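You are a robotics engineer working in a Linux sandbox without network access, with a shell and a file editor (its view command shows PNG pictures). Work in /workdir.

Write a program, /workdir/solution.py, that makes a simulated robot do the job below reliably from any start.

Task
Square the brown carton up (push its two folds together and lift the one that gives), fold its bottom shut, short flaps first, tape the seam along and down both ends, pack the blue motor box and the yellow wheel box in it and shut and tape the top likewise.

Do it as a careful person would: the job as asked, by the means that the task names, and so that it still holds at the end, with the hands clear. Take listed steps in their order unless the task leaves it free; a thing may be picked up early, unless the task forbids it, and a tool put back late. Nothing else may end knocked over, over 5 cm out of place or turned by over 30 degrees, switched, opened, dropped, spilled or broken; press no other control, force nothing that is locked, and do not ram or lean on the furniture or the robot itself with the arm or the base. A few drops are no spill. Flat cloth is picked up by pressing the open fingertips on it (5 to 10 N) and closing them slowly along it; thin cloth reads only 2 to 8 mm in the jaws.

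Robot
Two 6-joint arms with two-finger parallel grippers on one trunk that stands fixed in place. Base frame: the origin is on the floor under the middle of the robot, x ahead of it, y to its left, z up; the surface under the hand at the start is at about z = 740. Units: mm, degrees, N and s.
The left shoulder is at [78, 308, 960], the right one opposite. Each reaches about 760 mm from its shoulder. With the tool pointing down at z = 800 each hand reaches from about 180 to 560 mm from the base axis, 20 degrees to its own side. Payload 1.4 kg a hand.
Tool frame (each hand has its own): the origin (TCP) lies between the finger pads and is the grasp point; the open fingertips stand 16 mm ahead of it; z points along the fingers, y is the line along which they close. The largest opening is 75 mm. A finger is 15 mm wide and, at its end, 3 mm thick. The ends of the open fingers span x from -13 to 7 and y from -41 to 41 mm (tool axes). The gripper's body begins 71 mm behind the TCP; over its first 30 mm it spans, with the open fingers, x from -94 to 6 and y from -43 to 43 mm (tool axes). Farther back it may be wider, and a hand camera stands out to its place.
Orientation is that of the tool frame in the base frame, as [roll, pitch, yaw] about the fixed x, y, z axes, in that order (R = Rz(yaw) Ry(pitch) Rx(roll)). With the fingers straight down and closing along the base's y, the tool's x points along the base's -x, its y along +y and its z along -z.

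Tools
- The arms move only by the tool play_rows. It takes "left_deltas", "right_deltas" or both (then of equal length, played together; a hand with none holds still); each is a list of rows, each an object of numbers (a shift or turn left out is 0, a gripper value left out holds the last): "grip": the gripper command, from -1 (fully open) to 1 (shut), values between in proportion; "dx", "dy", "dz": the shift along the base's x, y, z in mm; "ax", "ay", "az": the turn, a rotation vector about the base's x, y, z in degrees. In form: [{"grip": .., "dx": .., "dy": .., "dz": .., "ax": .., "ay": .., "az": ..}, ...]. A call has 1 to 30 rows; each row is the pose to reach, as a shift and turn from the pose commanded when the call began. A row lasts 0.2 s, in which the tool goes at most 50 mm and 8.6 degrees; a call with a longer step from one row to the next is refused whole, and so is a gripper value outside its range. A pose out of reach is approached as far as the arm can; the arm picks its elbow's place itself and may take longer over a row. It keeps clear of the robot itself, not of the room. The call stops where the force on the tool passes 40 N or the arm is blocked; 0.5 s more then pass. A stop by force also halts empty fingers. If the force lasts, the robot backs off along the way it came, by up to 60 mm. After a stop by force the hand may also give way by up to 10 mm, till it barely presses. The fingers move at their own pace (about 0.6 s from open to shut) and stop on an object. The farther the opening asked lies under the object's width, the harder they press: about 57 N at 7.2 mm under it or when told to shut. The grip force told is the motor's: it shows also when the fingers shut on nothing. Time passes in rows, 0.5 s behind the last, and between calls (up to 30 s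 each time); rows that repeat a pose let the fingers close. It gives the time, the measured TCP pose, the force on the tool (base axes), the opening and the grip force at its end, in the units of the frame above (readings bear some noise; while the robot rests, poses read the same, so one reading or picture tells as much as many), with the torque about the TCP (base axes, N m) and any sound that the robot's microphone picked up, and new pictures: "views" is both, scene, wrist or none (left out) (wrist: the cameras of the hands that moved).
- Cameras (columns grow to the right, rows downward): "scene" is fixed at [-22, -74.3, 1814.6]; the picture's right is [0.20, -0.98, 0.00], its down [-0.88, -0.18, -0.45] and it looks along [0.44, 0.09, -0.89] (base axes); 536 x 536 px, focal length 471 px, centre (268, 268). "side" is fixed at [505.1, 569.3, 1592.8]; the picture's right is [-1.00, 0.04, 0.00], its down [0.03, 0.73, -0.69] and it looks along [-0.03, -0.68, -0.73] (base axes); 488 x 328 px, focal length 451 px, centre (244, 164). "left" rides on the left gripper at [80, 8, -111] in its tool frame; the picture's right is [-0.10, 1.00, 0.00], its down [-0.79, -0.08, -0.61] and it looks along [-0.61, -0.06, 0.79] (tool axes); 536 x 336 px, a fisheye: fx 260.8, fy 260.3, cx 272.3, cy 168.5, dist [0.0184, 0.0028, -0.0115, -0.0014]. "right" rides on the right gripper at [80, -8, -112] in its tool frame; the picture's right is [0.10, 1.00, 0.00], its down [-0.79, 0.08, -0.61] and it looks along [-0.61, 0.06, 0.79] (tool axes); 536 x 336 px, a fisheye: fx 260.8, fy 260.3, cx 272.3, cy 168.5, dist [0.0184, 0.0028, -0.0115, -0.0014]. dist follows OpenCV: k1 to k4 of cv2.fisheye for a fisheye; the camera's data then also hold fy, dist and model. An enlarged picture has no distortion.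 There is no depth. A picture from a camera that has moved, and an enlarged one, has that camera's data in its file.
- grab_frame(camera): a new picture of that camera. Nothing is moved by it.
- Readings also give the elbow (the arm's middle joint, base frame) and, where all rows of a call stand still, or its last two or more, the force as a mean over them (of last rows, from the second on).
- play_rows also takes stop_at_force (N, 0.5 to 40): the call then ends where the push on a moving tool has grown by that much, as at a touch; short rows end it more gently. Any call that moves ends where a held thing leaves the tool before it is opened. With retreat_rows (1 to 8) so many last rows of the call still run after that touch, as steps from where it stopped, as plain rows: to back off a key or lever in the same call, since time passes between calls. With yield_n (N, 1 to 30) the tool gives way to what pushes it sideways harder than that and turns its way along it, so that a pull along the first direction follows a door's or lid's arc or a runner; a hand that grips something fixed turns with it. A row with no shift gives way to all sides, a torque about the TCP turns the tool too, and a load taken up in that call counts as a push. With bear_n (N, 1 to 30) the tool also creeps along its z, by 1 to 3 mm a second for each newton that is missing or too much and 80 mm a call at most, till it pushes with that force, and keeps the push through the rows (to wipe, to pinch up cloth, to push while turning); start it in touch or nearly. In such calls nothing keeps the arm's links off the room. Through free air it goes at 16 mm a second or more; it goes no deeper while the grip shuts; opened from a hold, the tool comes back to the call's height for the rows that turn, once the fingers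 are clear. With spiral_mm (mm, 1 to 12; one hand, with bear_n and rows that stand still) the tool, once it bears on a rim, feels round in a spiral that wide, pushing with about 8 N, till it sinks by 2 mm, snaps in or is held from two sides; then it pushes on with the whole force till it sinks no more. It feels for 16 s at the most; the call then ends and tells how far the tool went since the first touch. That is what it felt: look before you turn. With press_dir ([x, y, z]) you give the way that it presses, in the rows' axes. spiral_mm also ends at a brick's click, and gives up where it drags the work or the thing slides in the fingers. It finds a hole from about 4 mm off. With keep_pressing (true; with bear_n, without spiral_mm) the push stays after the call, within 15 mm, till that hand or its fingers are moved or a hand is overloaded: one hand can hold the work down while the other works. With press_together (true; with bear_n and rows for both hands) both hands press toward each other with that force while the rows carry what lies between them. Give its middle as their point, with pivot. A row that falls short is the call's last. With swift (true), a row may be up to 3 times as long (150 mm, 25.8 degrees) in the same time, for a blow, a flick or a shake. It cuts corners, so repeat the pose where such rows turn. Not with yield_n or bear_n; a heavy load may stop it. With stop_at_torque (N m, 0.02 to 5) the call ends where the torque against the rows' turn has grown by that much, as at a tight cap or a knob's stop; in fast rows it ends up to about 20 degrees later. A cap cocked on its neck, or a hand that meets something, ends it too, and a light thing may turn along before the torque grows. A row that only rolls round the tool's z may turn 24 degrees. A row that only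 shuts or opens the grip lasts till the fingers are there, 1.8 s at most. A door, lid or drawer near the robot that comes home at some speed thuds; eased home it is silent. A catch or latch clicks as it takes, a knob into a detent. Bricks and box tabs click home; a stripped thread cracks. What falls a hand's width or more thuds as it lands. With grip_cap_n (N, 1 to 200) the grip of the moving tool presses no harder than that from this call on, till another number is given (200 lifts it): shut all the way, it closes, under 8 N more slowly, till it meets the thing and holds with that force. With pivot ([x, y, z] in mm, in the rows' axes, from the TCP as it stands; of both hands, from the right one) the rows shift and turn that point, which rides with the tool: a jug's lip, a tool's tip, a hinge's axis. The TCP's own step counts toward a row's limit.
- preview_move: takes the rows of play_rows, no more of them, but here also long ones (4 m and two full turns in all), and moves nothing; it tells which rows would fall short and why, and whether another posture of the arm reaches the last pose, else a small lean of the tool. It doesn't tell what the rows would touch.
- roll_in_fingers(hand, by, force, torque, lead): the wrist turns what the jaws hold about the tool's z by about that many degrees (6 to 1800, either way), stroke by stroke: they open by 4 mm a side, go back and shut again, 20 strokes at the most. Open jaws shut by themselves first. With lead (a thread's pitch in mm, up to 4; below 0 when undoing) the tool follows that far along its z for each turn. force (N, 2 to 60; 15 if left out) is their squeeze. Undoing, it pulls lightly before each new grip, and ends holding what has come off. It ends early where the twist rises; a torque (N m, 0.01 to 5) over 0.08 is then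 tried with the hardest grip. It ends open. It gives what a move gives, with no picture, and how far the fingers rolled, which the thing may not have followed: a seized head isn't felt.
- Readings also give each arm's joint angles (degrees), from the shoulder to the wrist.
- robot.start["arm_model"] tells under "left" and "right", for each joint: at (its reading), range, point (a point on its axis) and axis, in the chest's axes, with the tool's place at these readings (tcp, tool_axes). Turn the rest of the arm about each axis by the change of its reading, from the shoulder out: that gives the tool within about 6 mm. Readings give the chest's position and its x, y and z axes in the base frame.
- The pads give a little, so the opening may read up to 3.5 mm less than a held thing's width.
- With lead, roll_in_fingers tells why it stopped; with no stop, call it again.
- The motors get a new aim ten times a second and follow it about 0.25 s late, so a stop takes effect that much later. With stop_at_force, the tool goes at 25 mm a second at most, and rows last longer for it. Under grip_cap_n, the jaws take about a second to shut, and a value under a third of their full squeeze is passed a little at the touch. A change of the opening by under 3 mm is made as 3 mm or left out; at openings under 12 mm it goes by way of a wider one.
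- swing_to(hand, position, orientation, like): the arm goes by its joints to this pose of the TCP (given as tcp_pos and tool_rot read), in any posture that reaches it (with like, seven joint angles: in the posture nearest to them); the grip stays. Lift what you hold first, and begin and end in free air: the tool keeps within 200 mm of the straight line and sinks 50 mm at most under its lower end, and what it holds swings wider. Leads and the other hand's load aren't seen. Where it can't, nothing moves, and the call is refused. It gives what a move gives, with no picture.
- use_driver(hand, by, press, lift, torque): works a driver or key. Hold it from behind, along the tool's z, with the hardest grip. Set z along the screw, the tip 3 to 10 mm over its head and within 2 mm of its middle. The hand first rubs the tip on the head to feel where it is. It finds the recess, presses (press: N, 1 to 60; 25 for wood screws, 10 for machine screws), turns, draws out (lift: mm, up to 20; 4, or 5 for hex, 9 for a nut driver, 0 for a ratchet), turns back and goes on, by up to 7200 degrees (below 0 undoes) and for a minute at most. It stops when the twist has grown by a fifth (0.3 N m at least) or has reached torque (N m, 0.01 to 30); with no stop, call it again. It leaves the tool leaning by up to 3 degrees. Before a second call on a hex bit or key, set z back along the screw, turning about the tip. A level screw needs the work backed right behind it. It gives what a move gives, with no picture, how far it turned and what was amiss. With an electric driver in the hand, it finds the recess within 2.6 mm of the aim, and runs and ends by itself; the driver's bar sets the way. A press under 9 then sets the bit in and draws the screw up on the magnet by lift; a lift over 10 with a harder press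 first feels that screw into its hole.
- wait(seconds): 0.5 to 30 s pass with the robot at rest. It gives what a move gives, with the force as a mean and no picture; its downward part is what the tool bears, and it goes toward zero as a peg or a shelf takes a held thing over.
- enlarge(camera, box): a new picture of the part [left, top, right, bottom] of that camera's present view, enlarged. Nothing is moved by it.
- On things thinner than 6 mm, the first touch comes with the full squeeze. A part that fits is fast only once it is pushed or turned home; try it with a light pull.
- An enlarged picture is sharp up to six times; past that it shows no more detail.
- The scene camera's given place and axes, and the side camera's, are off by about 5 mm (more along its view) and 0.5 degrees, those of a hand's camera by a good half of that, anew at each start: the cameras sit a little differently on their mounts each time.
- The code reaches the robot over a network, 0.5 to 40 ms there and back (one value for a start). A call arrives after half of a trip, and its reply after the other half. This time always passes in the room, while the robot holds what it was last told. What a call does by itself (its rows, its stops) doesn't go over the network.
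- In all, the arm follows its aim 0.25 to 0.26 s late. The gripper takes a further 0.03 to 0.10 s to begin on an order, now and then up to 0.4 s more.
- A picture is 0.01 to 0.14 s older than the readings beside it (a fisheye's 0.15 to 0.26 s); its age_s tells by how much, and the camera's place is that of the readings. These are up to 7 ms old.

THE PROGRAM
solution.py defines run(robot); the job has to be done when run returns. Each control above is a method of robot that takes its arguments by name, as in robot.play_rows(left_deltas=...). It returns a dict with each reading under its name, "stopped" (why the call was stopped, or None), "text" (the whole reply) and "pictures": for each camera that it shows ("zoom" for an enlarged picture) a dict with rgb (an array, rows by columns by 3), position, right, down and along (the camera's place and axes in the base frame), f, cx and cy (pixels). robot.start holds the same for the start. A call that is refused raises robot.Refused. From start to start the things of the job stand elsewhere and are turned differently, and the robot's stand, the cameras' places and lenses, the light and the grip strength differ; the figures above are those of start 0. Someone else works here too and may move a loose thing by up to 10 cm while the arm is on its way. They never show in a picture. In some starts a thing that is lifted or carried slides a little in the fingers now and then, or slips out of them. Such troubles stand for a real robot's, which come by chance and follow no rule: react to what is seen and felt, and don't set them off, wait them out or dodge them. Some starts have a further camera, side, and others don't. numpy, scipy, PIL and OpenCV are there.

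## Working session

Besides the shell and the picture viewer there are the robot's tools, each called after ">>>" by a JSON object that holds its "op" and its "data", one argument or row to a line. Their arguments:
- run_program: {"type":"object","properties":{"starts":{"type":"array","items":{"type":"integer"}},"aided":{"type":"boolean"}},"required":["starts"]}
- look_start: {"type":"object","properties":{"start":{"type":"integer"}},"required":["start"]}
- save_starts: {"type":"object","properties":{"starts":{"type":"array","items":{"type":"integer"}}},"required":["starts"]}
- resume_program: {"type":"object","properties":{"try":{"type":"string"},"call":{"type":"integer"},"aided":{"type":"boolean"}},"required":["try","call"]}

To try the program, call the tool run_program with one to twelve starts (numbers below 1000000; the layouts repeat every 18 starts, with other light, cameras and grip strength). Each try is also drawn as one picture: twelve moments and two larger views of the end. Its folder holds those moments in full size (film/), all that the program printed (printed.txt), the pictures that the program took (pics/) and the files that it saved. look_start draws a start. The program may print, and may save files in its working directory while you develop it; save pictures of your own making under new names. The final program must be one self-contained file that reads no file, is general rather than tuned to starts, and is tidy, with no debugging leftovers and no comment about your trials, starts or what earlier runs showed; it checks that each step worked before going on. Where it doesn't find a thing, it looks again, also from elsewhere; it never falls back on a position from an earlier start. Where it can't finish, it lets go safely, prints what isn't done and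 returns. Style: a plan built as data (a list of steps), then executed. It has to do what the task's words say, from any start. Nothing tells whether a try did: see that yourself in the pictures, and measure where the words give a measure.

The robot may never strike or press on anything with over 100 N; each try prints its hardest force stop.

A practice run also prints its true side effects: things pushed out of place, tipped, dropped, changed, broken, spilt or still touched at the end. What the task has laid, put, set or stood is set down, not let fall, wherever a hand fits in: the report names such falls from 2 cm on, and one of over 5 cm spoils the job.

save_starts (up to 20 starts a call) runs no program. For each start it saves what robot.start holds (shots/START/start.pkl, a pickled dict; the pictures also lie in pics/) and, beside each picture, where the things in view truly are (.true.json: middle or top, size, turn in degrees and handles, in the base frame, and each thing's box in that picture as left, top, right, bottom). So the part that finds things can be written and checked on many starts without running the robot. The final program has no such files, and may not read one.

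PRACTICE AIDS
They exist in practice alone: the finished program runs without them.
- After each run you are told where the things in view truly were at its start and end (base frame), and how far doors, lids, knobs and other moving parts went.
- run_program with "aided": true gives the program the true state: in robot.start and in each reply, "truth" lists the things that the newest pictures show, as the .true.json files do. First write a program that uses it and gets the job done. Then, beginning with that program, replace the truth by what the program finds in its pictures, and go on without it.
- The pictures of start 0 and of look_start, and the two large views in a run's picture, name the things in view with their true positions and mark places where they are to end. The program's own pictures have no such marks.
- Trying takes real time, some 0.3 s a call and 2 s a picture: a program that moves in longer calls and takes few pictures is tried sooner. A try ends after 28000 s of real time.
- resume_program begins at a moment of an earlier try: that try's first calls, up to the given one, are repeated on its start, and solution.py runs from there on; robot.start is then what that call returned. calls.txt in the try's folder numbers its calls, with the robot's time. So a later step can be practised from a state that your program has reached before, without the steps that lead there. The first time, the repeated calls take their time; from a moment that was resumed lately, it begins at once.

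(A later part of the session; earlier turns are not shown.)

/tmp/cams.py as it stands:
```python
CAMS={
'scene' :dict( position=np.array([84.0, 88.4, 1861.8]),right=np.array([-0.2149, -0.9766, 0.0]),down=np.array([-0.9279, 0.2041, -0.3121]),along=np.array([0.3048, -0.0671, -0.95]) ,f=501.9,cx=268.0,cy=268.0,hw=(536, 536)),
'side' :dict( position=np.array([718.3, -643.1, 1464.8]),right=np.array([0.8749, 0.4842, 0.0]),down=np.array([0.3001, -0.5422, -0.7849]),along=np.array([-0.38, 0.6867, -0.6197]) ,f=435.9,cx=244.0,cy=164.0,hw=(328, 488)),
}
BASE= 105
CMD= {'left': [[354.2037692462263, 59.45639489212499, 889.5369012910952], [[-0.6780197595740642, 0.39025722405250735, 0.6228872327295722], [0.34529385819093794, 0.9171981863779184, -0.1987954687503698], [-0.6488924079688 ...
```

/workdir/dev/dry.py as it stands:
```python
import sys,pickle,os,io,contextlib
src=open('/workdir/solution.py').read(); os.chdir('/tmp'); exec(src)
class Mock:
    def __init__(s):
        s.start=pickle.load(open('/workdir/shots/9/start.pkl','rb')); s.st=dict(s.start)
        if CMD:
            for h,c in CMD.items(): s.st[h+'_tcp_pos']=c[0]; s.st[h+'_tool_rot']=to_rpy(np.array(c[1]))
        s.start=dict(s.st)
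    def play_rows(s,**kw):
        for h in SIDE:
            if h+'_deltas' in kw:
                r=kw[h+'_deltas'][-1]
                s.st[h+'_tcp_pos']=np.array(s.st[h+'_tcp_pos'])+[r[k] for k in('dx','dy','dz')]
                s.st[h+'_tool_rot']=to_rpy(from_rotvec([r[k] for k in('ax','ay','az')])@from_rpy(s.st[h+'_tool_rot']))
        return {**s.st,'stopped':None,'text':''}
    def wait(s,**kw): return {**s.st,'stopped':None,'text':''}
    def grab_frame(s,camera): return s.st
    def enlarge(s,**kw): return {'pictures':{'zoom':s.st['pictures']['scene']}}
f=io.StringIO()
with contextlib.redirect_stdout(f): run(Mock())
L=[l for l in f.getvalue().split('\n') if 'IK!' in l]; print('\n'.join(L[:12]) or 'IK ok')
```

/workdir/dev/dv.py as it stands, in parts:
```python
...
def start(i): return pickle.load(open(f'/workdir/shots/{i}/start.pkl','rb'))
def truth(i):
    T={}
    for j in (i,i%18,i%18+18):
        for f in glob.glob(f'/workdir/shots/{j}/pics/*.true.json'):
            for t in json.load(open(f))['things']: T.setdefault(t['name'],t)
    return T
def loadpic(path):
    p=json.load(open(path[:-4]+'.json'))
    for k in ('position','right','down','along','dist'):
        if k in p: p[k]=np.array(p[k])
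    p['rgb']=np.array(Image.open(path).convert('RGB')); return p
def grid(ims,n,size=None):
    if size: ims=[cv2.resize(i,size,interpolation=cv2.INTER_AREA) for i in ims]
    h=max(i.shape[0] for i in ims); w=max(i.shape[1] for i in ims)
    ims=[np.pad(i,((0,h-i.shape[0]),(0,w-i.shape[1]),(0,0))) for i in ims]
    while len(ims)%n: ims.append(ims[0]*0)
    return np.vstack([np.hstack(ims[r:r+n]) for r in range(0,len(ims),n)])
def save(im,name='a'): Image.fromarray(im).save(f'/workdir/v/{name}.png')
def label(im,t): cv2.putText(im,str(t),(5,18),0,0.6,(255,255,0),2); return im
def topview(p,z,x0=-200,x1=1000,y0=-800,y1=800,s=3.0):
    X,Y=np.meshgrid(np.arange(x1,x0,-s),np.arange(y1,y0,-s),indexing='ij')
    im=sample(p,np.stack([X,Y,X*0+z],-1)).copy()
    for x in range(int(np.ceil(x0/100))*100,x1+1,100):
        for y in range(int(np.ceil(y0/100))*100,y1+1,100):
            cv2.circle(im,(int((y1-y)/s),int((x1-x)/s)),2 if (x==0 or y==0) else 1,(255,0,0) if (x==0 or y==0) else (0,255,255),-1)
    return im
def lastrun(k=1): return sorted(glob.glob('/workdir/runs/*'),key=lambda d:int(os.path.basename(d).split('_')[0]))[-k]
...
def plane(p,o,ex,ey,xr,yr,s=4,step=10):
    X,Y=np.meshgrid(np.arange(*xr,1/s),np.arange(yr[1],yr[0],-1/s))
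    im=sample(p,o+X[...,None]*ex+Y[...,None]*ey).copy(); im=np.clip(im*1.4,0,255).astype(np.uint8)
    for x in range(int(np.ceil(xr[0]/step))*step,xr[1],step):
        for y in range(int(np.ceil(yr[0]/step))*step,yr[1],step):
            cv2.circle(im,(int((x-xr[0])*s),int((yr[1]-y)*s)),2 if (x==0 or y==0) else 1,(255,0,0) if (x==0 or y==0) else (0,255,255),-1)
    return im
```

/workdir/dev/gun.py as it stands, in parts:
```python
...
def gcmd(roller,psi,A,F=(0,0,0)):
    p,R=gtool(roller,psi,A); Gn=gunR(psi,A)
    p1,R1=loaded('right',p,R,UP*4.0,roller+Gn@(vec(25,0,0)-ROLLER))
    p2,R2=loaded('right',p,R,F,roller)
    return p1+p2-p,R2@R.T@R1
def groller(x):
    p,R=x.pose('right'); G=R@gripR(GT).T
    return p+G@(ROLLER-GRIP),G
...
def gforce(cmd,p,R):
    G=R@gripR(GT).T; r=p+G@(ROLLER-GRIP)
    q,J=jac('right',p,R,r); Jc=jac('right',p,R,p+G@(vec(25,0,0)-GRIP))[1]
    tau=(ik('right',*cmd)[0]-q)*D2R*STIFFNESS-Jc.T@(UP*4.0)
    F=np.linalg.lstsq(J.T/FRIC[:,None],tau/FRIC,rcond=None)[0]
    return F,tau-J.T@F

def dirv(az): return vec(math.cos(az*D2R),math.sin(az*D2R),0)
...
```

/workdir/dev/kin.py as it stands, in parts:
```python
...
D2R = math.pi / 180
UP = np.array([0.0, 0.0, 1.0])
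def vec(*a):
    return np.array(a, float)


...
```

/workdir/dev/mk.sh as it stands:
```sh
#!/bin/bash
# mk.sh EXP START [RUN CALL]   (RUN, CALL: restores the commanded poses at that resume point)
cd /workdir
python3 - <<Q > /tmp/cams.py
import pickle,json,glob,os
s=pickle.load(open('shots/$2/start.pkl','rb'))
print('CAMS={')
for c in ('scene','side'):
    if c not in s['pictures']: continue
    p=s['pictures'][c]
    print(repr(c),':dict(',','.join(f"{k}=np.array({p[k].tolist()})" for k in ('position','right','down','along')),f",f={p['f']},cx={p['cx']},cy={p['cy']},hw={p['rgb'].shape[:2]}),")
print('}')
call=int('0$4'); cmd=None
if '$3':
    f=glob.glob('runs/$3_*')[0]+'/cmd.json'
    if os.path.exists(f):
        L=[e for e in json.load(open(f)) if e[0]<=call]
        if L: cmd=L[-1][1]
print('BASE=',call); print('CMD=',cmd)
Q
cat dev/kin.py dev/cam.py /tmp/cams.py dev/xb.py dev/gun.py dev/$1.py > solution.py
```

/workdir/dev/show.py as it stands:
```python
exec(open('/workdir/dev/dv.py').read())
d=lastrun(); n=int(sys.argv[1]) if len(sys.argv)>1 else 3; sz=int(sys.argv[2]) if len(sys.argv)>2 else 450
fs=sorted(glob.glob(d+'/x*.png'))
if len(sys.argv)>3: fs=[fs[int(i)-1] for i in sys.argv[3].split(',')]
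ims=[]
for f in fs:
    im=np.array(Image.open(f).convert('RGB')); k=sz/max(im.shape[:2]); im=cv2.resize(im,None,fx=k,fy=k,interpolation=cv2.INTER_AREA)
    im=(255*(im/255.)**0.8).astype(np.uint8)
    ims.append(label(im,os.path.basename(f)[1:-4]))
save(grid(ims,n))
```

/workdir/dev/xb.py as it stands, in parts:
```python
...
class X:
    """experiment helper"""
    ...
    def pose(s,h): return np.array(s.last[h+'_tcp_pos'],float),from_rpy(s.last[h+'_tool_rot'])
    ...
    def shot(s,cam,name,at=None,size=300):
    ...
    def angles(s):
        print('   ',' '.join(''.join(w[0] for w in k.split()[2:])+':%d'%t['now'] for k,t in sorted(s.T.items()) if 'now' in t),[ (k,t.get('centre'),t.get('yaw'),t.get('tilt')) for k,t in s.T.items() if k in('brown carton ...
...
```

```bash
cd /workdir; cat runs/042*/printed.txt | cut -c1-220; for e in 3 9 10 11 12 13 14 18 19; do echo "#### e$e"; cat dev/e$e.py; done
```

```text
touch roller [-136.6    0.8  874.7] A 356 w [ 0.2 -0.5] F [ 4.9  0.5 -1.1] []
up roller [-134.     3.4  933.8] A 356 w [ 0.4 -0.8] F [ 4.5  2.2 -1.5] ['heard: rip, rip']
30 roller [-126.3    6.2  939.8] A 355 w [ 0.1 -1.5] F [ 4.7 -2.2 -4. ] []
60 roller [-92.8   0.9 942. ] A 358 w [-1.3 -0.3] F [ 1.1 -1.5 -5.7] ['heard: rip']
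90 roller [-92.3  -1.3 941.3] A 354 w [-1.  -0.3] F [-1.1 -1.4 -8. ] []
top roller [-68.5   0.2 941.9] A 347 w [ 0.1 -0.4] F [ 1.2 -2.4 -5.9] ['heard: rip']
top roller [-24.4  -1.5 942.6] A 345 w [-0.  -0.5] F [ 1.  -1.7 -6.6] ['heard: rip']
l |l p[436.8  92.3 932.5] e[ 31.6 -17.9  42.3] r[ -6.3 -12.2  -2.9] F[-1.1 -1.1 16.7] w0.0
    bbf:90 bw:90 fbf:90 ftf:0 lbf:90 ltf:1 lw:89 rbf:90 rtf:0 rw:89 [('brown carton', [397.0, -69.0, 876.0], -21.0, 90)]
top roller [ 43.3   0.1 943.7] A 333 w [ 0.2 -0.8] F [ 1.2 -1.9 -6.3] ['heard: rip, rip, rip, rip']
top roller [114.    0.2 945.4] A 318 w [ 0.1 -0.8] F [ 2.8 -3.1 -5.4] ['heard: rip, rip, rip']
120 roller [115.   -5.6 945.8] A 314 w [0.7 0.3] F [-0.6 -0.6 -6. ] []
150 roller [108.6 -10.9 946.6] A 309 w [1.8 0.8] F [-0.9 -0.2 -4.2] []
180 roller [102.9 -11.  946.9] A 305 w [2.5 0.5] F [ 0.8 -1.1 -1.8] []
down roller [ 92.8  -4.6 945. ] A 302 w [ 2.6 -1.9] F [-0.9  0.4 -8.1] ['heard: rip']
down roller [ 85.    3.1 940.6] A 298 w [ 2.2 -3.9] F [ -1.8   0.9 -13.1] []
    bbf:90 bw:90 fbf:90 ftf:0 lbf:90 ltf:1 lw:89 rbf:90 rtf:0 rw:89 [('brown carton', [397.0, -69.0, 876.0], -21.0, 90)]
cut roller [ 77.1   6.7 941.6] A 304 w [ 2.1 -5. ] F [  1.5  -1.4 -10.2] ['heard: rip']
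cut roller [ 71.3  15.2 942.4] A 310 w [ 2.2 -6.7] F [ 4.  -3.6 -8.5] []
cut roller [ 68.1  22.3 943. ] A 315 w [ 2.1 -8. ] F [ 3.4 -3.  -8. ] []
cut roller [ 65.5  30.3 943.1] A 322 w [ 2.  -9.3] F [ 3.  -3.3 -7.3] []
off roller [181.4  -0.8 953.7] A 330 w [-0.3 -0.2] F [-1.3  2.1 -2.1] ['heard: snap']
g |r p[ 159.7  -43.9 1123.2] e[ -3.5  -3.3 -14.9] r[-2.3  1.6  0.6] F[ 1.1  0.4 -1.6] w21.9
    bbf:90 bw:90 fbf:90 ftf:1 lbf:90 ltf:1 lw:89 rbf:90 rtf:0 rw:89 [('brown carton', [396.0, -71.0, 876.0], -21.0, 90)]
#### e3
def run(robot):
    x=X(robot)
    def look(): x.shot('scene','s',at=(430,50,800),size=600); x.angles()
    def low(p,R): return np.array(p,float)-R@vec(0,-37.5,16),R
    x.go('a',left=((430,240,900),down(180),1),right=((430,-190,900),down(180),-1),quiet=True)
    RL=down(180,35,-90); RR=down(180,22,90)
    cx,yl=430,205; yr=yl-410
    x.go('b',left=tipat((cx,yl+14,765),RL),right=low((cx,yr-14,765),RR),quiet=True)
    x.go('t',left=tipat((cx,yl+14,735),RL),right=low((cx,yr-14,735),RR),v=6,quiet=True)
    tl,tr=x.pose('left')[0],x.pose('right')[0]
    pl,pr=tl+(0,0,2),tr+(0,0,9.5)
    x.go('u',left=(pl+(0,0,.7),RL),right=(pr+(0,0,.7),RR),quiet=True)
    x.go('in',left=(pl+(0,-20,.7),RL),right=(pr+(0,20,.7),RR),v=4,quiet=True)
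    x.go('push',left=[(pl+(0,-28,1),RL),(pl+(0,-48,1),RL)],right=[(pr+(0,30,20),RR),(pr+(0,54,25),RR)],v=5)
    look()
    def cor(a,dy=0,dz=0): return low((430,-35-170*math.cos(a*D2R)+dy,744+170*math.sin(a*D2R)+dz),RR)
    x.go('arc',left=(pl+(0,-25,0),RL),right=cor(25,20,0),v=8); look()
    for a,dy,dz in ((45,5,-5),(65,-3,-15),(85,-5,-26),(102,-3,-30)):
        x.go('arc%d'%a,right=cor(a,dy,dz),v=8)
    look()
    x.go('press',right=cor(102,-3,-40),v=4)
    x.go('lout',left=[(pl+(0,50,10),RL),((400,400,930),down(180))],quiet=True); look()
    for a in (120,135,150):
        x.go('arc%d'%a,right=cor(a,-3-0.6*(a-102),-40),v=8); look()
    x.go('up',right=[cor(a,-3-0.6*(a-102),-40+(150-a)) for a in (135,120,105,90)],v=10); look()
#### e9
def run(robot):
    x=X(robot)
    def look(at=(430,40,850),size=600):
        x.shot('side','d',at=at,size=size); T=dict(x.T); x.shot('scene','s',at=at,size=size); x.T={**T,**x.T}; x.angles()
    a=vec(0,1,0); n=vec(1,0,0)
    def pin(h,P,phi,gap,F=0,cone=14):
        s=-SIDE[h]
        if h=='left': phi+=20
        d=n*math.sin(phi*D2R)-UP*math.cos(phi*D2R); z=s*a*math.cos(cone*D2R)+d*math.sin(cone*D2R)
        return (*loaded(h,*tipat(P-s*a*(121+gap),axes(z,-n)),s*a*F),1)
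    def both(*ws): return {h:[pin(h,*w) for w in ws] for h in SIDE}
    P=vec(394,72,829)
    x.go('a',right=[((400,-130,960),down(180,20,90),1),pin('right',P+(0,0,80),30,40)],left=[((400,330,930),down(180),1),pin('left',P+(0,0,80),30,25)],quiet=True)
    x.go('b',**both((P,30,18)))
    x.go('c',**both((P,30,0),(P,30,0,3)),v=6); look()
    x.go('d',**both((P+(0,-10,40),30,0,3),(P+(10,-50,125),30,0,3)),v=10); look()
    x.go('d',**both((P+(40,-60,105),30,0,3),(P+(50,-60,82),30,0,3)),v=10); look()
    x.go('g',**both((P+(50,-60,82),30,0,0),(P+(50,-60,82),30,30,0)),v=8)
    x.go('a',right=((330,-260,1000),down(180,20,0)),left=((330,300,1000),down(180,20,0))); look()
#### e10
def run(robot):
    x=X(robot)
    def look(at=(436,8,900),size=500):
        x.shot('side','d',at=at,size=size); T=dict(x.T); x.shot('scene','s',at=at,size=size); x.T={**T,**x.T}; x.angles()
    C=vec(436,8,0); a=unit((13,244,0)); n=vec(a[1],-a[0],0)
    def sf(h,phi,s_=66,gap=0,F=2.5,t=25,pitch=15):
        s=SIDE[h]; i=-s*a
        z=unit(-UP+i*math.tan(t*D2R)+n*math.tan(pitch*D2R)); R=axes(z,-n)
        e=UP*math.cos(phi*D2R)+i*math.sin(phi*D2R); m=i*math.cos(phi*D2R)-UP*math.sin(phi*D2R)
        P=C-i*120+UP*923+e*s_-m*(4+gap)-n*22
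        y=R[:,1]*np.sign(R[:,1]@i)
        return (*loaded(h,P+y*20-z*16,R,m*F,P),-0.07)
    def both(*ws): return {h:[sf(h,*w) for w in ws] for h in SIDE}
    x.go('a',**both((0,120,25,0,25,25)),quiet=True)
    x.go('a',**both((0,68,14,0)),quiet=True)
    x.go('b',**both((0,68,0,0),(15,68),(30,68)),v=8); look()
    x.go('b',**both((45,66),(60,62)),v=8); look()
    x.go('b',**both((75,58,0,3,25,5),(90,52,0,3,25,0)),v=8); look()
    x.go('b',**both((107,48,0,4,25,0)),v=8); look()
    x.go('b',**both((60,55,0,0),(20,110,0,0,25,25)),v=15); look()
    x.go('a',right=((330,-260,1050),down(180,30,0)),left=((330,300,1050),down(180,30,0))); look()
#### e11
def run(robot):
    x=X(robot)
    def look(at=(436,8,900),size=500):
        x.shot('side','d',at=at,size=size); T=dict(x.T); x.shot('scene','s',at=at,size=size); x.T={**T,**x.T}; x.angles()
    C=vec(436,8,0); a=unit((13,244,0)); n=vec(a[1],-a[0],0)
    def sf(h,phi,s_=66,gap=0,F=2.5,t=25,pitch=15):
        s=SIDE[h]; i=-s*a
        z=unit(-UP+i*math.tan(t*D2R)+n*math.tan(pitch*D2R)); R=axes(z,-n)
        e=UP*math.cos(phi*D2R)+i*math.sin(phi*D2R); m=i*math.cos(phi*D2R)-UP*math.sin(phi*D2R)
        P=C-i*120+UP*923+e*s_-m*(4+gap)-n*22
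        y=R[:,1]*np.sign(R[:,1]@i)
        return (*loaded(h,P+y*20-z*16,R,m*F,P),-0.07)
    def both(*ws): return {h:[sf(h,*w) for w in ws] for h in SIDE}
    x.go('b',**both((107,48,0,4,25,0)),v=8)
    robot.wait(seconds=30); look()
    x.go('b',**both((60,55,0,0),(20,110,0,0,25,25)),v=15); look()
    robot.wait(seconds=20); look()
    x.go('b',**both((50,60,0,0),(75,58,0,3,25,5),(107,48,0,4,20,0),(125,48,0,5,10,0)),v=10); look()
    x.go('b',**both((145,48,0,6,5,0)),v=8); look()
    x.go('b',**both((107,48,0,0,20,0),(60,55,0,0),(20,110,0,0,25,25)),v=15); look()
#### e12
def run(robot):
    x=X(robot)
    def look(at=(436,8,900),size=500):
        x.shot('side','d',at=at,size=size); T=dict(x.T); x.shot('scene','s',at=at,size=size); x.T={**T,**x.T}; x.angles()
    C=vec(437,7,0)
    def pf(yaw,back=0,g=0.0,up=0):
        Z=rot(UP,yaw); a=Z@vec(0,1,0); n=Z@vec(1,0,0)
        R=axes(-UP+a*math.tan(60*D2R),-a)
        return C+n*87-a*90+UP*(985+up)-R[:,2]*back,R,g
    x.go('a',left=((330,300,1050),down(180,30,0)),right=[((410,-100,1080),None),pf(-1,70,0,20)],quiet=True)
    x.go('b',right=pf(-1))
    x.grip('right',1,grip_cap_n=15)
    x.go('yaw',right=[pf(y,0,1) for y in range(-10,-91,-10)],v=15,w=5); look()
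    x.grip('right',0,grip_cap_n=200)
    x.go('b',right=pf(-90,70)); look()
#### e13
def run(robot):
    x=X(robot)
    def look(at=(436,8,900),size=500):
        x.shot('side','d',at=at,size=size); T=dict(x.T); x.shot('scene','s',at=at,size=size); x.T={**T,**x.T}; x.angles()
    C=vec(438,9,0); a=vec(0,1,0); n=vec(1,0,0)
    def lf(h,phi,s_=60,gap=0,F=3,t=40,pitch=20):
        s=SIDE[h]; i=-s*a
        z=unit(-UP+i*math.tan(t*D2R)+n*math.tan(pitch*D2R)); R=axes(z,-n)
        e=UP*math.cos(phi*D2R)+i*math.sin(phi*D2R); m=i*math.cos(phi*D2R)-UP*math.sin(phi*D2R)
        P=C-i*85+UP*927+e*s_-m*(6+gap)-n*10
        return (*loaded(h,P-z*16,R,m*F,P),1)
    def both(*ws): return {h:[lf(h,*w) for w in ws] for h in SIDE}
    x.go('a',right=((290,-150,1040),None),quiet=True)
    x.go('a',**both((0,60,40,0)),quiet=True)
    x.go('b',**both((0,60,0,0),(15,),(30,),(45,)),v=8); look()
    x.go('b',**both((60,),(75,),(92,60,0,5)),v=8); look()
    def test(T):
        x.go('b',**both((45,),(60,),(75,),(92,60,0,5)),v=12,quiet=True)
        for k in range(T//30): robot.wait(seconds=30)
        x.go('b',**both((60,60,0,0),(30,60,0,0)),v=12,quiet=True); print(T); look()
    x.go('b',**both((60,60,0,0),(30,60,0,0)),v=12,quiet=True); look()
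    for T in (30,30,60,120,240): test(T)
#### e14
def run(robot):
    x=X(robot)
    def look(at=(480,-330,790),size=500):
        x.shot('side','d',at=at,size=size); T=dict(x.T); x.shot('scene','s',at=at,size=size); x.T={**T,**x.T}; print(x.T.get('red tape gun'))
    B=vec(488,-331,0)
    x.go('a',left=((380,200,1050),down(180,30,0)),right=[((380,-200,1030),down(180,30,0)),(B+UP*880,down(150),-0.3)],quiet=True)
    x.go('b',right=(B+UP*825,down(150)))
    x.shot('right','r',at=B+UP*795,size=160)
    x.go('c',right=(B+UP*803,down(150)),v=5)
    x.shot('right','r',at=B+UP*795,size=160)
    x.grip('right',1)
    x.shot('right','r',at=B+UP*795,size=160)
    x.go('u',right=(B+UP*809,down(150)),v=5)
    x.go('t',right=(B+UP*809+vec(-20,-20,0),down(190)),w=4); look()
    x.go('t',right=(B+UP*809+vec(-20,-20,0),down(230)),w=4)
    x.shot('right','r',at=B+UP*795,size=260)
    x.grip('right',-0.3)
    x.go('t',right=(B+UP*880+vec(-20,-20,0),down(230)),w=4); look()
#### e18
def run(robot):
    x=X(robot)
    def look(at=(436,8,900),size=500):
        x.shot('scene','s',at=at,size=size); T=dict(x.T); x.shot('side','d',at=at,size=size); x.T={**T,**x.T}; x.angles()
    C=vec(437,7,0)
    def pf(yaw,back=0,g=0.0,up=0):
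        Z=rot(UP,yaw); a=Z@vec(0,-1,0); n=Z@vec(1,0,0)
        R=axes(-UP+a*math.tan(66*D2R),-a)
        return C+n*87-a*90+UP*(980+up)-a*back,R,g
    B=vec(488,-331,0)
    x.go('a',right=[((380,-200,1030),down(180,30,0)),(B+UP*880,down(150),-0.3)],left=jpath('left',x.cmd['left'],pf(-1,60,0,0)),quiet=True)
    x.go('b',right=(B+UP*825,down(150)),left=pf(-1),quiet=True)
    x.go('c',right=(B+UP*803,down(150)),v=5,quiet=True)
    x.grip('right',1,quiet=True)
    x.go('t',right=[(B+UP*809,down(150)),(B+UP*809+vec(-20,-20,0),down(230))],w=4,quiet=True)
    x.grip('right',-0.3,quiet=True)
    x.go('t',right=(B+UP*880+vec(-20,-20,0),down(230)),w=4,quiet=True)
    x.grip('left',1,quiet=True)
    x.go('yaw',left=[pf(y,0,1) for y in range(9,70,10)],v=15,w=5)
    x.grip('left',0,quiet=True)
    x.go('b',left=pf(69,70,0,20),quiet=True); look()
    T=dirv(160); a=np.cross(T,UP)
    def lf(h,phi,s_=60,gap=0,F=3,t=40,pitch=30):
        s=SIDE[h]; i=-s*a
        z=unit(-UP+i*math.tan(t*D2R)-T*math.tan((pitch if h=='left' else 0)*D2R)*1.5); R=axes(z,T if h=='left' else -i)
        e=UP*math.cos(phi*D2R)+i*math.sin(phi*D2R); m=i*math.cos(phi*D2R)-UP*math.sin(phi*D2R)
        P=C-i*85+UP*927+e*s_-m*(6+gap)
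        return (*loaded(h,P-z*16-R[:,0]*(4 if h=='right' else 0),R,m*F,P),1)
    def both(*ws): return {h:[lf(h,*w) for w in ws] for h in SIDE}
    x.go('a',right=jpath('right',x.cmd['right'],lf('right',0,60,50,0)),left=[lf('left',0,110,50,0),lf('left',0,60,50,0)],quiet=True)
    x.go('b',**both((0,60,0,0),(15,),(30,),(45,),(60,),(75,),(92,55,0,5)),v=8); look()
    x.go('l',left=[lf('left',60,60,0,0),lf('left',30,90,0,0),straddle(C,T,30,1020,0,side=15)],quiet=True)
    x.go('l',left=[straddle(C,T,30,970,2,side=10),straddle(C,T,30,931,5),straddle(C,T,30,931,18)],v=8); look()
    G=rot(UP,90); g=vec(475,-389,769); R=G@gripR(GT); p=g+G@GRIP
    x.go('r',right=[lf('right',90,50,40,0),lf('right',0,100,60,0)],quiet=True)
    x.go('g',right=jpath('right',x.cmd['right'],(p+UP*70,R,-0.2))+[(p,R)],quiet=True)
    x.grip('right',1,quiet=True)
    x.go('g',right=(p+UP*70,R),v=15,quiet=True)
    x.go('g',right=jpath('right',x.cmd['right'],gcmd(C-T*170-a*120+UP*900,160,355))+[gcmd(C-T*160+UP*880,160,355)],hold=2); look(); ginfo(x)
#### e19
def run(robot):
    x=X(robot)
    def look(at=(436,8,900),size=500):
        x.shot('scene','s',at=at,size=size); T=dict(x.T); x.shot('side','d',at=at,size=size); x.T={**T,**x.T}; x.angles()
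    C=vec(431,13,0)
    def pf(yaw,back=0,g=0.0,up=0):
        Z=rot(UP,yaw); a=Z@vec(0,-1,0); n=Z@vec(1,0,0)
        R=axes(-UP+a*math.tan(66*D2R),-a)
        return C+n*87-a*90+UP*(980+up)-a*back,R,g
    T=dirv(159); a=np.cross(T,UP)
    def lf(h,phi,s_=60,gap=0,F=3,t=40,pitch=30):
        s=SIDE[h]; i=-s*a
        z=unit(-UP+i*math.tan(t*D2R)-T*math.tan((pitch if h=='left' else 0)*D2R)*1.5); R=axes(z,T if h=='left' else -i)
        e=UP*math.cos(phi*D2R)+i*math.sin(phi*D2R); m=i*math.cos(phi*D2R)-UP*math.sin(phi*D2R)
        P=C-i*85+UP*927+e*s_-m*(6+gap)
        return (*loaded(h,P-z*16-R[:,0]*(4 if h=='right' else 0),R,m*F,P),1)
    def both(*ws): return {h:[lf(h,*w) for w in ws] for h in SIDE}
    x.upd(x.r.wait(seconds=10))
    x.go('b',**both((60,60,0,0),(30,90,0,0),(10,110,40,0)),quiet=True); look()
    x.go('b',right=lf('right',0,100,120,0),quiet=True)
    x.go('l',left=[straddle(C,T,30,1020,0)],quiet=True)
    x.go('l',left=[straddle(C,T,30,970,2),straddle(C,T,30,931,5),straddle(C,T,30,931,18)],v=8); look()
    G=rot(UP,90); g=vec(475,-389,769); R=G@gripR(GT); p=g+G@GRIP
    x.go('g',right=jpath('right',x.cmd['right'],(p+UP*70,R,-0.2)),hold=3,quiet=True); x.go('g',right=(p,R),v=15)
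    x.grip('right',1,quiet=True)
    x.go('g',right=(p+UP*70,R),v=15,quiet=True)
    x.go('g',right=jpath('right',x.cmd['right'],gcmd(C-T*170-a*120+UP*900,160,355))+[gcmd(C-T*160+UP*880,160,355)],hold=2); look(); ginfo(x)
```

```bash
cd /workdir; cat > dev/e21.py <<'E'
def run(robot):
    C=vec(429,12,0); psi=159; T=dirv(psi); a=np.cross(T,UP); M=np.array([T,a,UP]); zt=931
    x=X(robot)
    def look(s=0,size=330):
        x.shot('scene','s',at=C+T*s+UP*910,size=size); x.shot('side','d',at=C+T*s+UP*910,size=size); x.angles()
    def info(tag):
        F,res=gforce(x.cmd['right'],*x.pose('right')); r,G=groller(x)
        print(tag,'roller',M@(r-C),'A %.0f'%(270+math.degrees(math.atan2(-G[2,0],-G[:,0]@T))),'w',(M@G[:,2])[::2]*57.3,'F',M@F,[l for l in x.last['text'].split('\n') if 'heard' in l])
    def g(s,z,k,F,A,pull=1,r=12):
        n=UP*math.sin(k*D2R)-T*math.cos(k*D2R); t=UP*math.cos(k*D2R)+T*math.sin(k*D2R)
        return gcmd(C+T*s+UP*(zt+z)+n*r,psi,A,-n*F+t*pull)
    def go(tag,*ws,v=6,**kw): x.go(tag,right=[g(*w) for w in ws],v=v,quiet=True,**kw); info(tag)
    go('top',(105,0,90,7,320)); go('top',(116,0,90,4,318)); go('top',(126,0,90,4,318)); go('top',(138,0,90,4,316)); 
    go('wall',(124,-16,180,0,315),(124,-16,180,5,315)); look(120,200)
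    go('down',(124,-38,180,5,314));go('down',(124,-62,180,5,314)); look(120,200)
    for A in (320,326,332,338): go('cut',(124,-62,180,5,A,0),hold=1)
    look(120,200)
    go('off',(124,-62,180,0,338,0))
    go('off',(134,-62,180,0,338,0))
    go('off',(150,-62,180,0,338,0))
    go('off',(170,20,180,0,330,0))
    x.go('g',right=gcmd(C+T*170+UP*950-a*150,psi,330)); look(100,200)
E
bash dev/mk.sh e21 9 042 116; python3 dev/dry.py
```

```text
IK ok
```

>>> {"op": "resume_program", "data": {
  "try": "042_start9",
  "call": 116,
  "aided": true
}}

```text
start 9: the program ran to its end; ended at 260 s after 24 calls; force stops 0; side effects: carton back bottom is still touched; tape gun is still touched; picture: runs/043_start9/film.png
truly, at the start (base frame, mm): blue motor box middle [545.0, 365.0, 764.0], turned -132.0 degrees; brown carton inside top [385.0, 85.0, 828.0], turned -90.0 degrees; yellow wheel box middle [311.0, 380.0, 760.0], turned 75.0 degrees; red tape gun middle [454.0, -346.0, 769.0], turned 10.0 degrees; brown carton right bottom flap middle [340.0, -120.0, 745.0], turned to -0.0 degrees (shut 90.0, open 0.0); brown carton right wall middle [430.0, -120.0, 745.0], turned to 2.0 degrees (shut 90.0, open 0.0); brown carton back bottom flap middle [336.0, -85.0, 752.0], turned to 0.0 degrees (shut 90.0, open 0.0); brown carton back wall middle [430.0, -85.0, 752.0], turned to 178.0 degrees (shut 90.0, open 0.0); brown carton right top flap middle [520.0, -120.0, 745.0], turned to -0.0 degrees (shut 90.0, open 0.0); brown carton back top flap middle [524.0, -85.0, 752.0], turned to 0.0 degrees (shut 90.0, open 0.0)
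truly, at the end (base frame, mm): brown carton middle [398.0, -67.0, 876.0], turned -21.0 degrees; blue motor box middle [545.0, 365.0, 764.0], turned -132.0 degrees; brown carton inside top [429.0, 14.0, 921.0], turned -21.0 degrees; yellow wheel box middle [311.0, 380.0, 760.0], turned 75.0 degrees; brown carton back bottom flap middle [446.0, 54.0, 927.0], turned to 90.3 degrees (shut 90.0, open 0.0); red tape gun middle [185.0, -54.0, 1096.0], turned -20.0 degrees; brown carton back wall middle [462.0, 95.0, 876.0], turned to 90.7 degrees (shut 90.0, open 0.0); brown carton left bottom flap middle [356.0, 42.0, 923.0], turned to 90.0 degrees (shut 90.0, open 0.0); brown carton front bottom flap middle [413.0, -27.0, 927.0], turned to 90.2 degrees (shut 90.0, open 0.0); brown carton right bottom flap middle [503.0, -14.0, 923.0], turned to 90.0 degrees (shut 90.0, open 0.0); brown carton left wall middle [316.0, 57.0, 876.0], turned to 89.3 degrees (shut 90.0, open 0.0); brown carton right wall middle [544.0, -30.0, 876.0], turned to 89.3 degrees (shut 90.0, open 0.0); brown carton left top flap middle [317.0, 57.0, 786.0], turned to 1.0 degrees (shut 90.0, open 0.0); brown carton right top flap middle [544.0, -30.0, 786.0], turned to -0.0 degrees (shut 90.0, open 0.0); brown carton front top flap middle [398.0, -68.0, 783.0], turned to -1.3 degrees (shut 90.0, open 0.0); leaflet middle [729.0, 0.0, 873.0], turned -90.0 degrees
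truly, parts that move: brown carton right bottom flap turns from 90 (shut) to 0 (open) degrees: -0 at the start, -0 to 90 on the way, 90 at the end; brown carton right wall turns from 90 (shut) to 0 (open) degrees: 2 at the start, 2 to 89.3 on the way, 89.3 at the end; brown carton back bottom flap turns from 90 (shut) to 0 (open) degrees: 0 at the start, 0 to 90.3 on the way, 90.3 at the end; brown carton back wall turns from 90 (shut) to 0 (open) degrees: 178 at the start, 90.7 to 178 on the way, 90.7 at the end; brown carton right top flap turns from 90 (shut) to 0 (open) degrees: -0 at the start, -0 to -0 on the way, -0 at the end; brown carton back top flap turns from 90 (shut) to 0 (open) degrees: 0 at the start, 0 to 2.5 on the way, 2.3 at the end; brown carton left bottom flap turns from 90 (shut) to 0 (open) degrees: 90 at the start, 90 to 90 on the way, 90 at the end; brown carton front bottom flap turns from 90 (shut) to 0 (open) degrees: 90.3 at the start, 90.2 to 90.3 on the way, 90.2 at the end
top roller [105.    0.5 945.1] A 320 w [-0.  -0.7] F [ 2.3 -2.6 -5.4] ['heard: rip, rip, rip']
top roller [116.6   1.4 946.6] A 318 w [-0.3 -0.8] F [ 0.8 -0.6 -4.5] []
top roller [141.2 -11.6 922.3] A 321 w [-0.9  2.8] F [-1.   1.2 -0.8] []
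top roller [152.9 -11.5 921.9] A 320 w [-0.6  2.8] F [-1.4  2.1 -0.9] []
wall roller [129.6  -8.2 913. ] A 314 w [0.4 1.5] F [-4.6  1.2  0.3] []
    bbf:90 bw:90 fbf:90 ftf:0 lbf:90 ltf:1 lw:89 rbf:90 rtf:0 rw:89 [('brown carton', [397.0, -69.0, 876.0], -21.0, 90)]
down roller [130.2  -5.  894.2] A 313 w [0.5 0.8] F [-5.1  1.6 -1. ] ['heard: rip']
down roller [130.6  -3.6 871.7] A 313 w [0.4 0.1] F [-6.1  2.  -2.5] []
    bbf:90 bw:90 fbf:90 ftf:0 lbf:90 ltf:1 lw:89 rbf:90 rtf:0 rw:89 [('brown carton', [397.0, -69.0, 876.0], -21.0, 90)]
cut roller [129.6  -1.7 871.4] A 319 w [-0.5  0.4] F [-3.3 -1.6  2.1] ['heard: snap']
cut roller [130.3   5.6 878.6] A 325 w [-1.  -1.1] F [-4.4 -0.9 -0.4] []
cut roller [131.8  12.8 885.3] A 331 w [-1.1 -2.7] F [-5.7  0.5 -3.3] []
cut roller [132.7  18.8 890.2] A 337 w [-1.8 -3.8] F [-5.7 -0.8 -3. ] []
    bbf:90 bw:90 fbf:90 ftf:-1 lbf:90 ltf:1 lw:89 rbf:90 rtf:0 rw:89 [('brown carton', [398.0, -67.0, 876.0], -21.0, 90)]
off roller [147.8  11.9 879.8] A 340 w [-1.8 -2.5] F [-2.7  1.5 -4. ] []
off roller [151.2   5.4 876.4] A 339 w [-0.5 -1.4] F [-2.4  4.2 -5.8] []
off roller [162.9  -0.7 871.4] A 338 w [-0.2 -0.1] F [-1.7  3.9 -4.1] []
off roller [182.   -0.2 953.5] A 330 w [-0.2 -0.2] F [-1.2  1.6 -1.5] []
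g |r p[ 160.4  -43.  1126.4] e[ -2.8  -2.4 -11.7] r[-2.5  1.6  0.6] F[ 1.1  0.8 -2.7] w21.9
    bbf:90 bw:90 fbf:90 ftf:-1 lbf:90 ltf:1 lw:89 rbf:90 rtf:0 rw:89 [('brown carton', [398.0, -67.0, 876.0], -21.0, 90)]
```

```bash
cd /workdir; python3 dev/show.py 4 400
```

```text
(no output)
```

View /workdir/v/a.png

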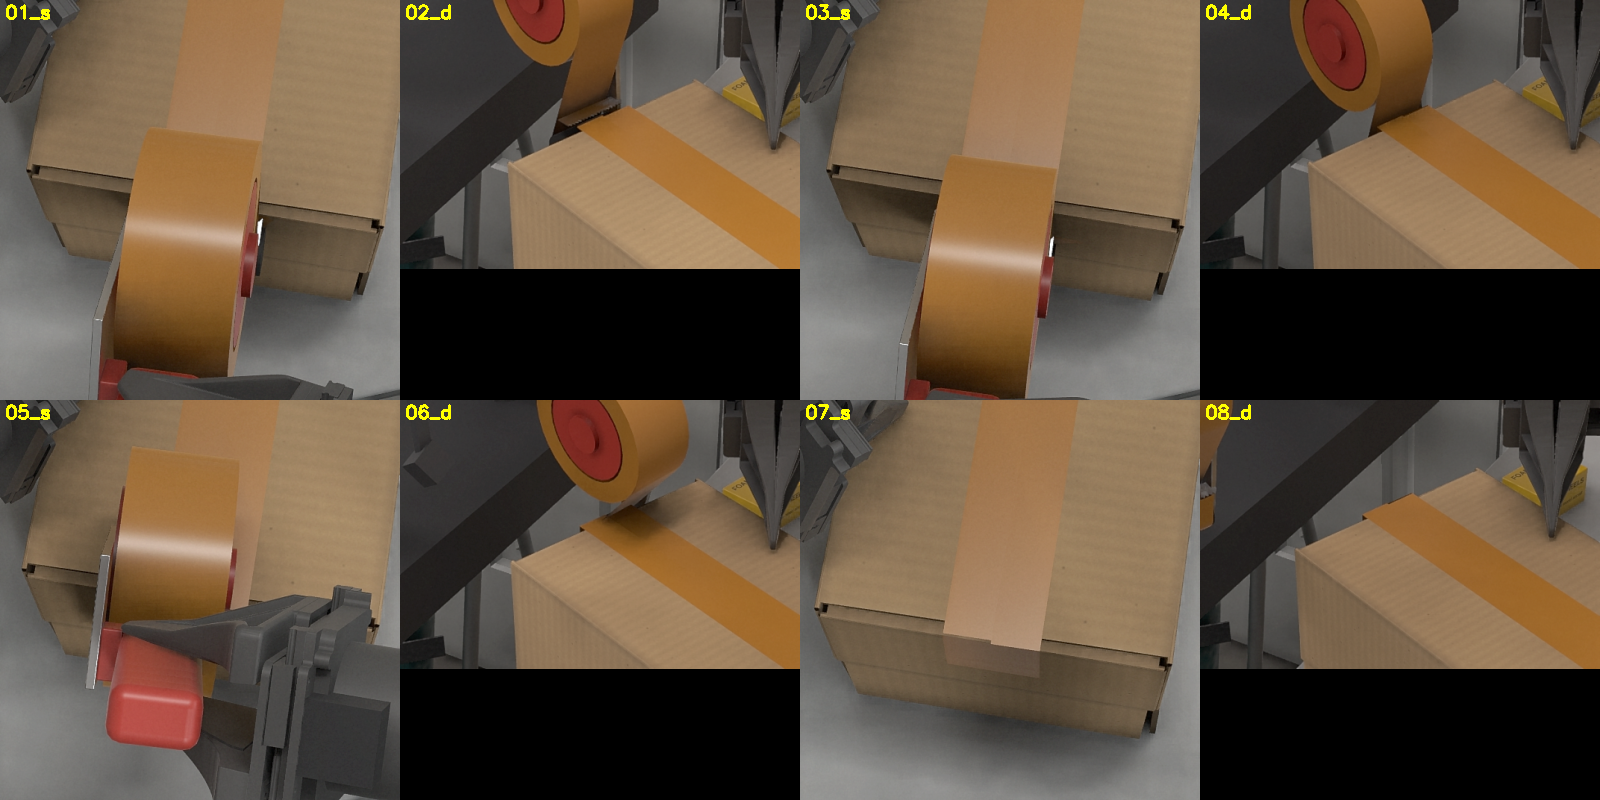

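```bash
cd /workdir; cat > /tmp/m.py <<'E'
exec(open('/workdir/dev/dv.py').read())
d=lastrun(); fs=sorted(glob.glob(d+'/pics/*zoom.png')); print(fs[-3:])
p=loadpic(fs[-2]); T=vec(math.cos(159*D2R),math.sin(159*D2R),0); a=np.cross(T,UP)
im=plane(p,vec(430,13,931)+T*124,-a,UP,(-100,100),(-200,30),s=3)
save(im)
E
python3 /tmp/m.py; ls runs/043*/pics | tail; cat runs/043*/pics/*true.json 2>/dev/null | head -c 600
```

```text
['/workdir/runs/043_start9/pics/169_zoom.png', '/workdir/runs/043_start9/pics/176_zoom.png', '/workdir/runs/043_start9/pics/177_zoom.png']
163_zoom.json
163_zoom.png
168_zoom.json
168_zoom.png
169_zoom.json
169_zoom.png
176_zoom.json
176_zoom.png
177_zoom.json
177_zoom.png
```

View /workdir/v/a.png

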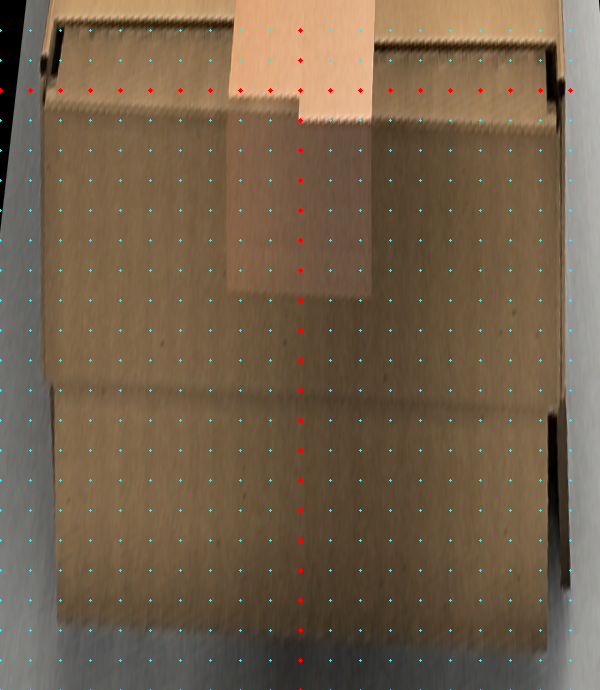

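```bash
cd /workdir
cat > dev/lay.py <<'E'
exec(open('/workdir/dev/dv.py').read())
def layout(i):
    T=truth(i); L={}
    b=T.get('leaflet')
    for n,off in (('brown carton',120),('brown carton left wall',85),('brown carton back wall',290),('brown carton right wall',325)):
        if n in T:
            c=np.array(T[n]['centre'][:2]+[0.]); break
    yaw=T['brown carton inside']['yaw'] if 'brown carton inside' in T else T[n]['yaw']
    return T,n,c,off,yaw
if __name__=='__main__':
    for i in range(18):
        T,n,c,off,yaw=layout(i)
        f=lambda k:(None if k not in T else ([int(v) for v in (T[k].get('centre') or T[k].get('top'))[:2]],int(T[k].get('yaw',0))))
        print(i,n[12:],c[:2],yaw,'brd',f('leaflet'),'gun',f('red tape gun'),'b',f('blue motor box'),'y',f('yellow wheel box'),'side' in start(i)['pictures'],'side' in start(i+18)['pictures'])
E
python3 dev/lay.py
cat > /tmp/s.py <<'E'
exec(open('/workdir/dev/dv.py').read())
save(grid([label(topview(start(i)['pictures']['scene'],745,-150,1000,-850,750,5.0),i) for i in range(18)],6))
E
python3 /tmp/s.py
```

```text
0  [ 511. -171.] -136.0 brd ([669, -372], -132) gun ([183, -499], -27) b ([668, -21], -43) y ([592, 81], -133) True True
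1  [ 507. -263.] -132.0 brd None gun None b ([625, -92], -8) y ([694, 45], 60) True True
2  [ 340. -203.] -133.0 brd ([543, -440], -136) gun ([110, -522], -55) b ([653, -31], 40) y ([446, -22], 86) True True
3  [383.  92.] -109.0 brd None gun ([401, -357], 24) b ([518, 289], 74) y ([270, 397], 15) True True
4  [260.   2.] -67.0 brd ([595, -90], -88) gun ([371, -413], 11) b ([407, 360], -66) y ([312, 227], -31) True True
5  [ 435. -173.] -135.0 brd ([586, -445], -135) gun ([147, -495], -35) b ([675, 42], 145) y ([694, -146], -107) True True
6  [ 506. -244.] -135.0 brd None gun ([218, -566], -35) b ([684, -140], -2) y ([595, -11], -154) True True
7  left wall [498. 106.] -86.0 brd None gun ([499, -362], 10) b ([584, 368], -155) y ([373, 344], -115) True True
8  [ 400. -209.] -135.0 brd ([551, -480], -135) gun ([112, -530], -35) b ([642, -71], -25) y ([535, -119], -45) True True
9  [430.  85.] -90.0 brd None gun ([454, -346], 10) b ([545, 365], -132) y ([311, 380], 75) True True
10  [ 329. -138.] -135.0 brd ([480, -409], -135) gun ([41, -460], -35) b ([629, -71], -54) y ([393, 88], 136) True True
11  [ 285. -114.] -130.0 brd ([498, -383], -135) gun ([31, -442], -47) b ([506, 4], -145) y ([434, 81], -8) True True
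12  [ 329. -138.] -135.0 brd ([480, -409], -135) gun ([41, -460], -35) b ([595, 54], -35) y ([549, -30], -58) True True
13  [351. 121.] -82.0 brd ([697, 55], -90) gun ([480, -366], 34) b ([336, 425], 148) y ([579, 337], -21) True True
14  [ 293. -173.] -135.0 brd ([445, -445], -135) gun ([6, -495], -35) b ([461, -76], 36) y ([556, 36], 117) True True
15  left wall [ 495. -113.] -135.0 brd ([621, -409], -135) gun ([182, -460], -35) b ([746, -37], -169) y ([548, 136], 106) True True
16  [484. -53.] -119.0 brd ([657, -445], -135) gun ([248, -452], -18) b ([709, -88], 30) y ([697, 83], -89) True True
17  [355. 100.] -92.0 brd None gun ([545, -336], -3) b ([532, 264], -93) y ([556, 453], -66) True True
```

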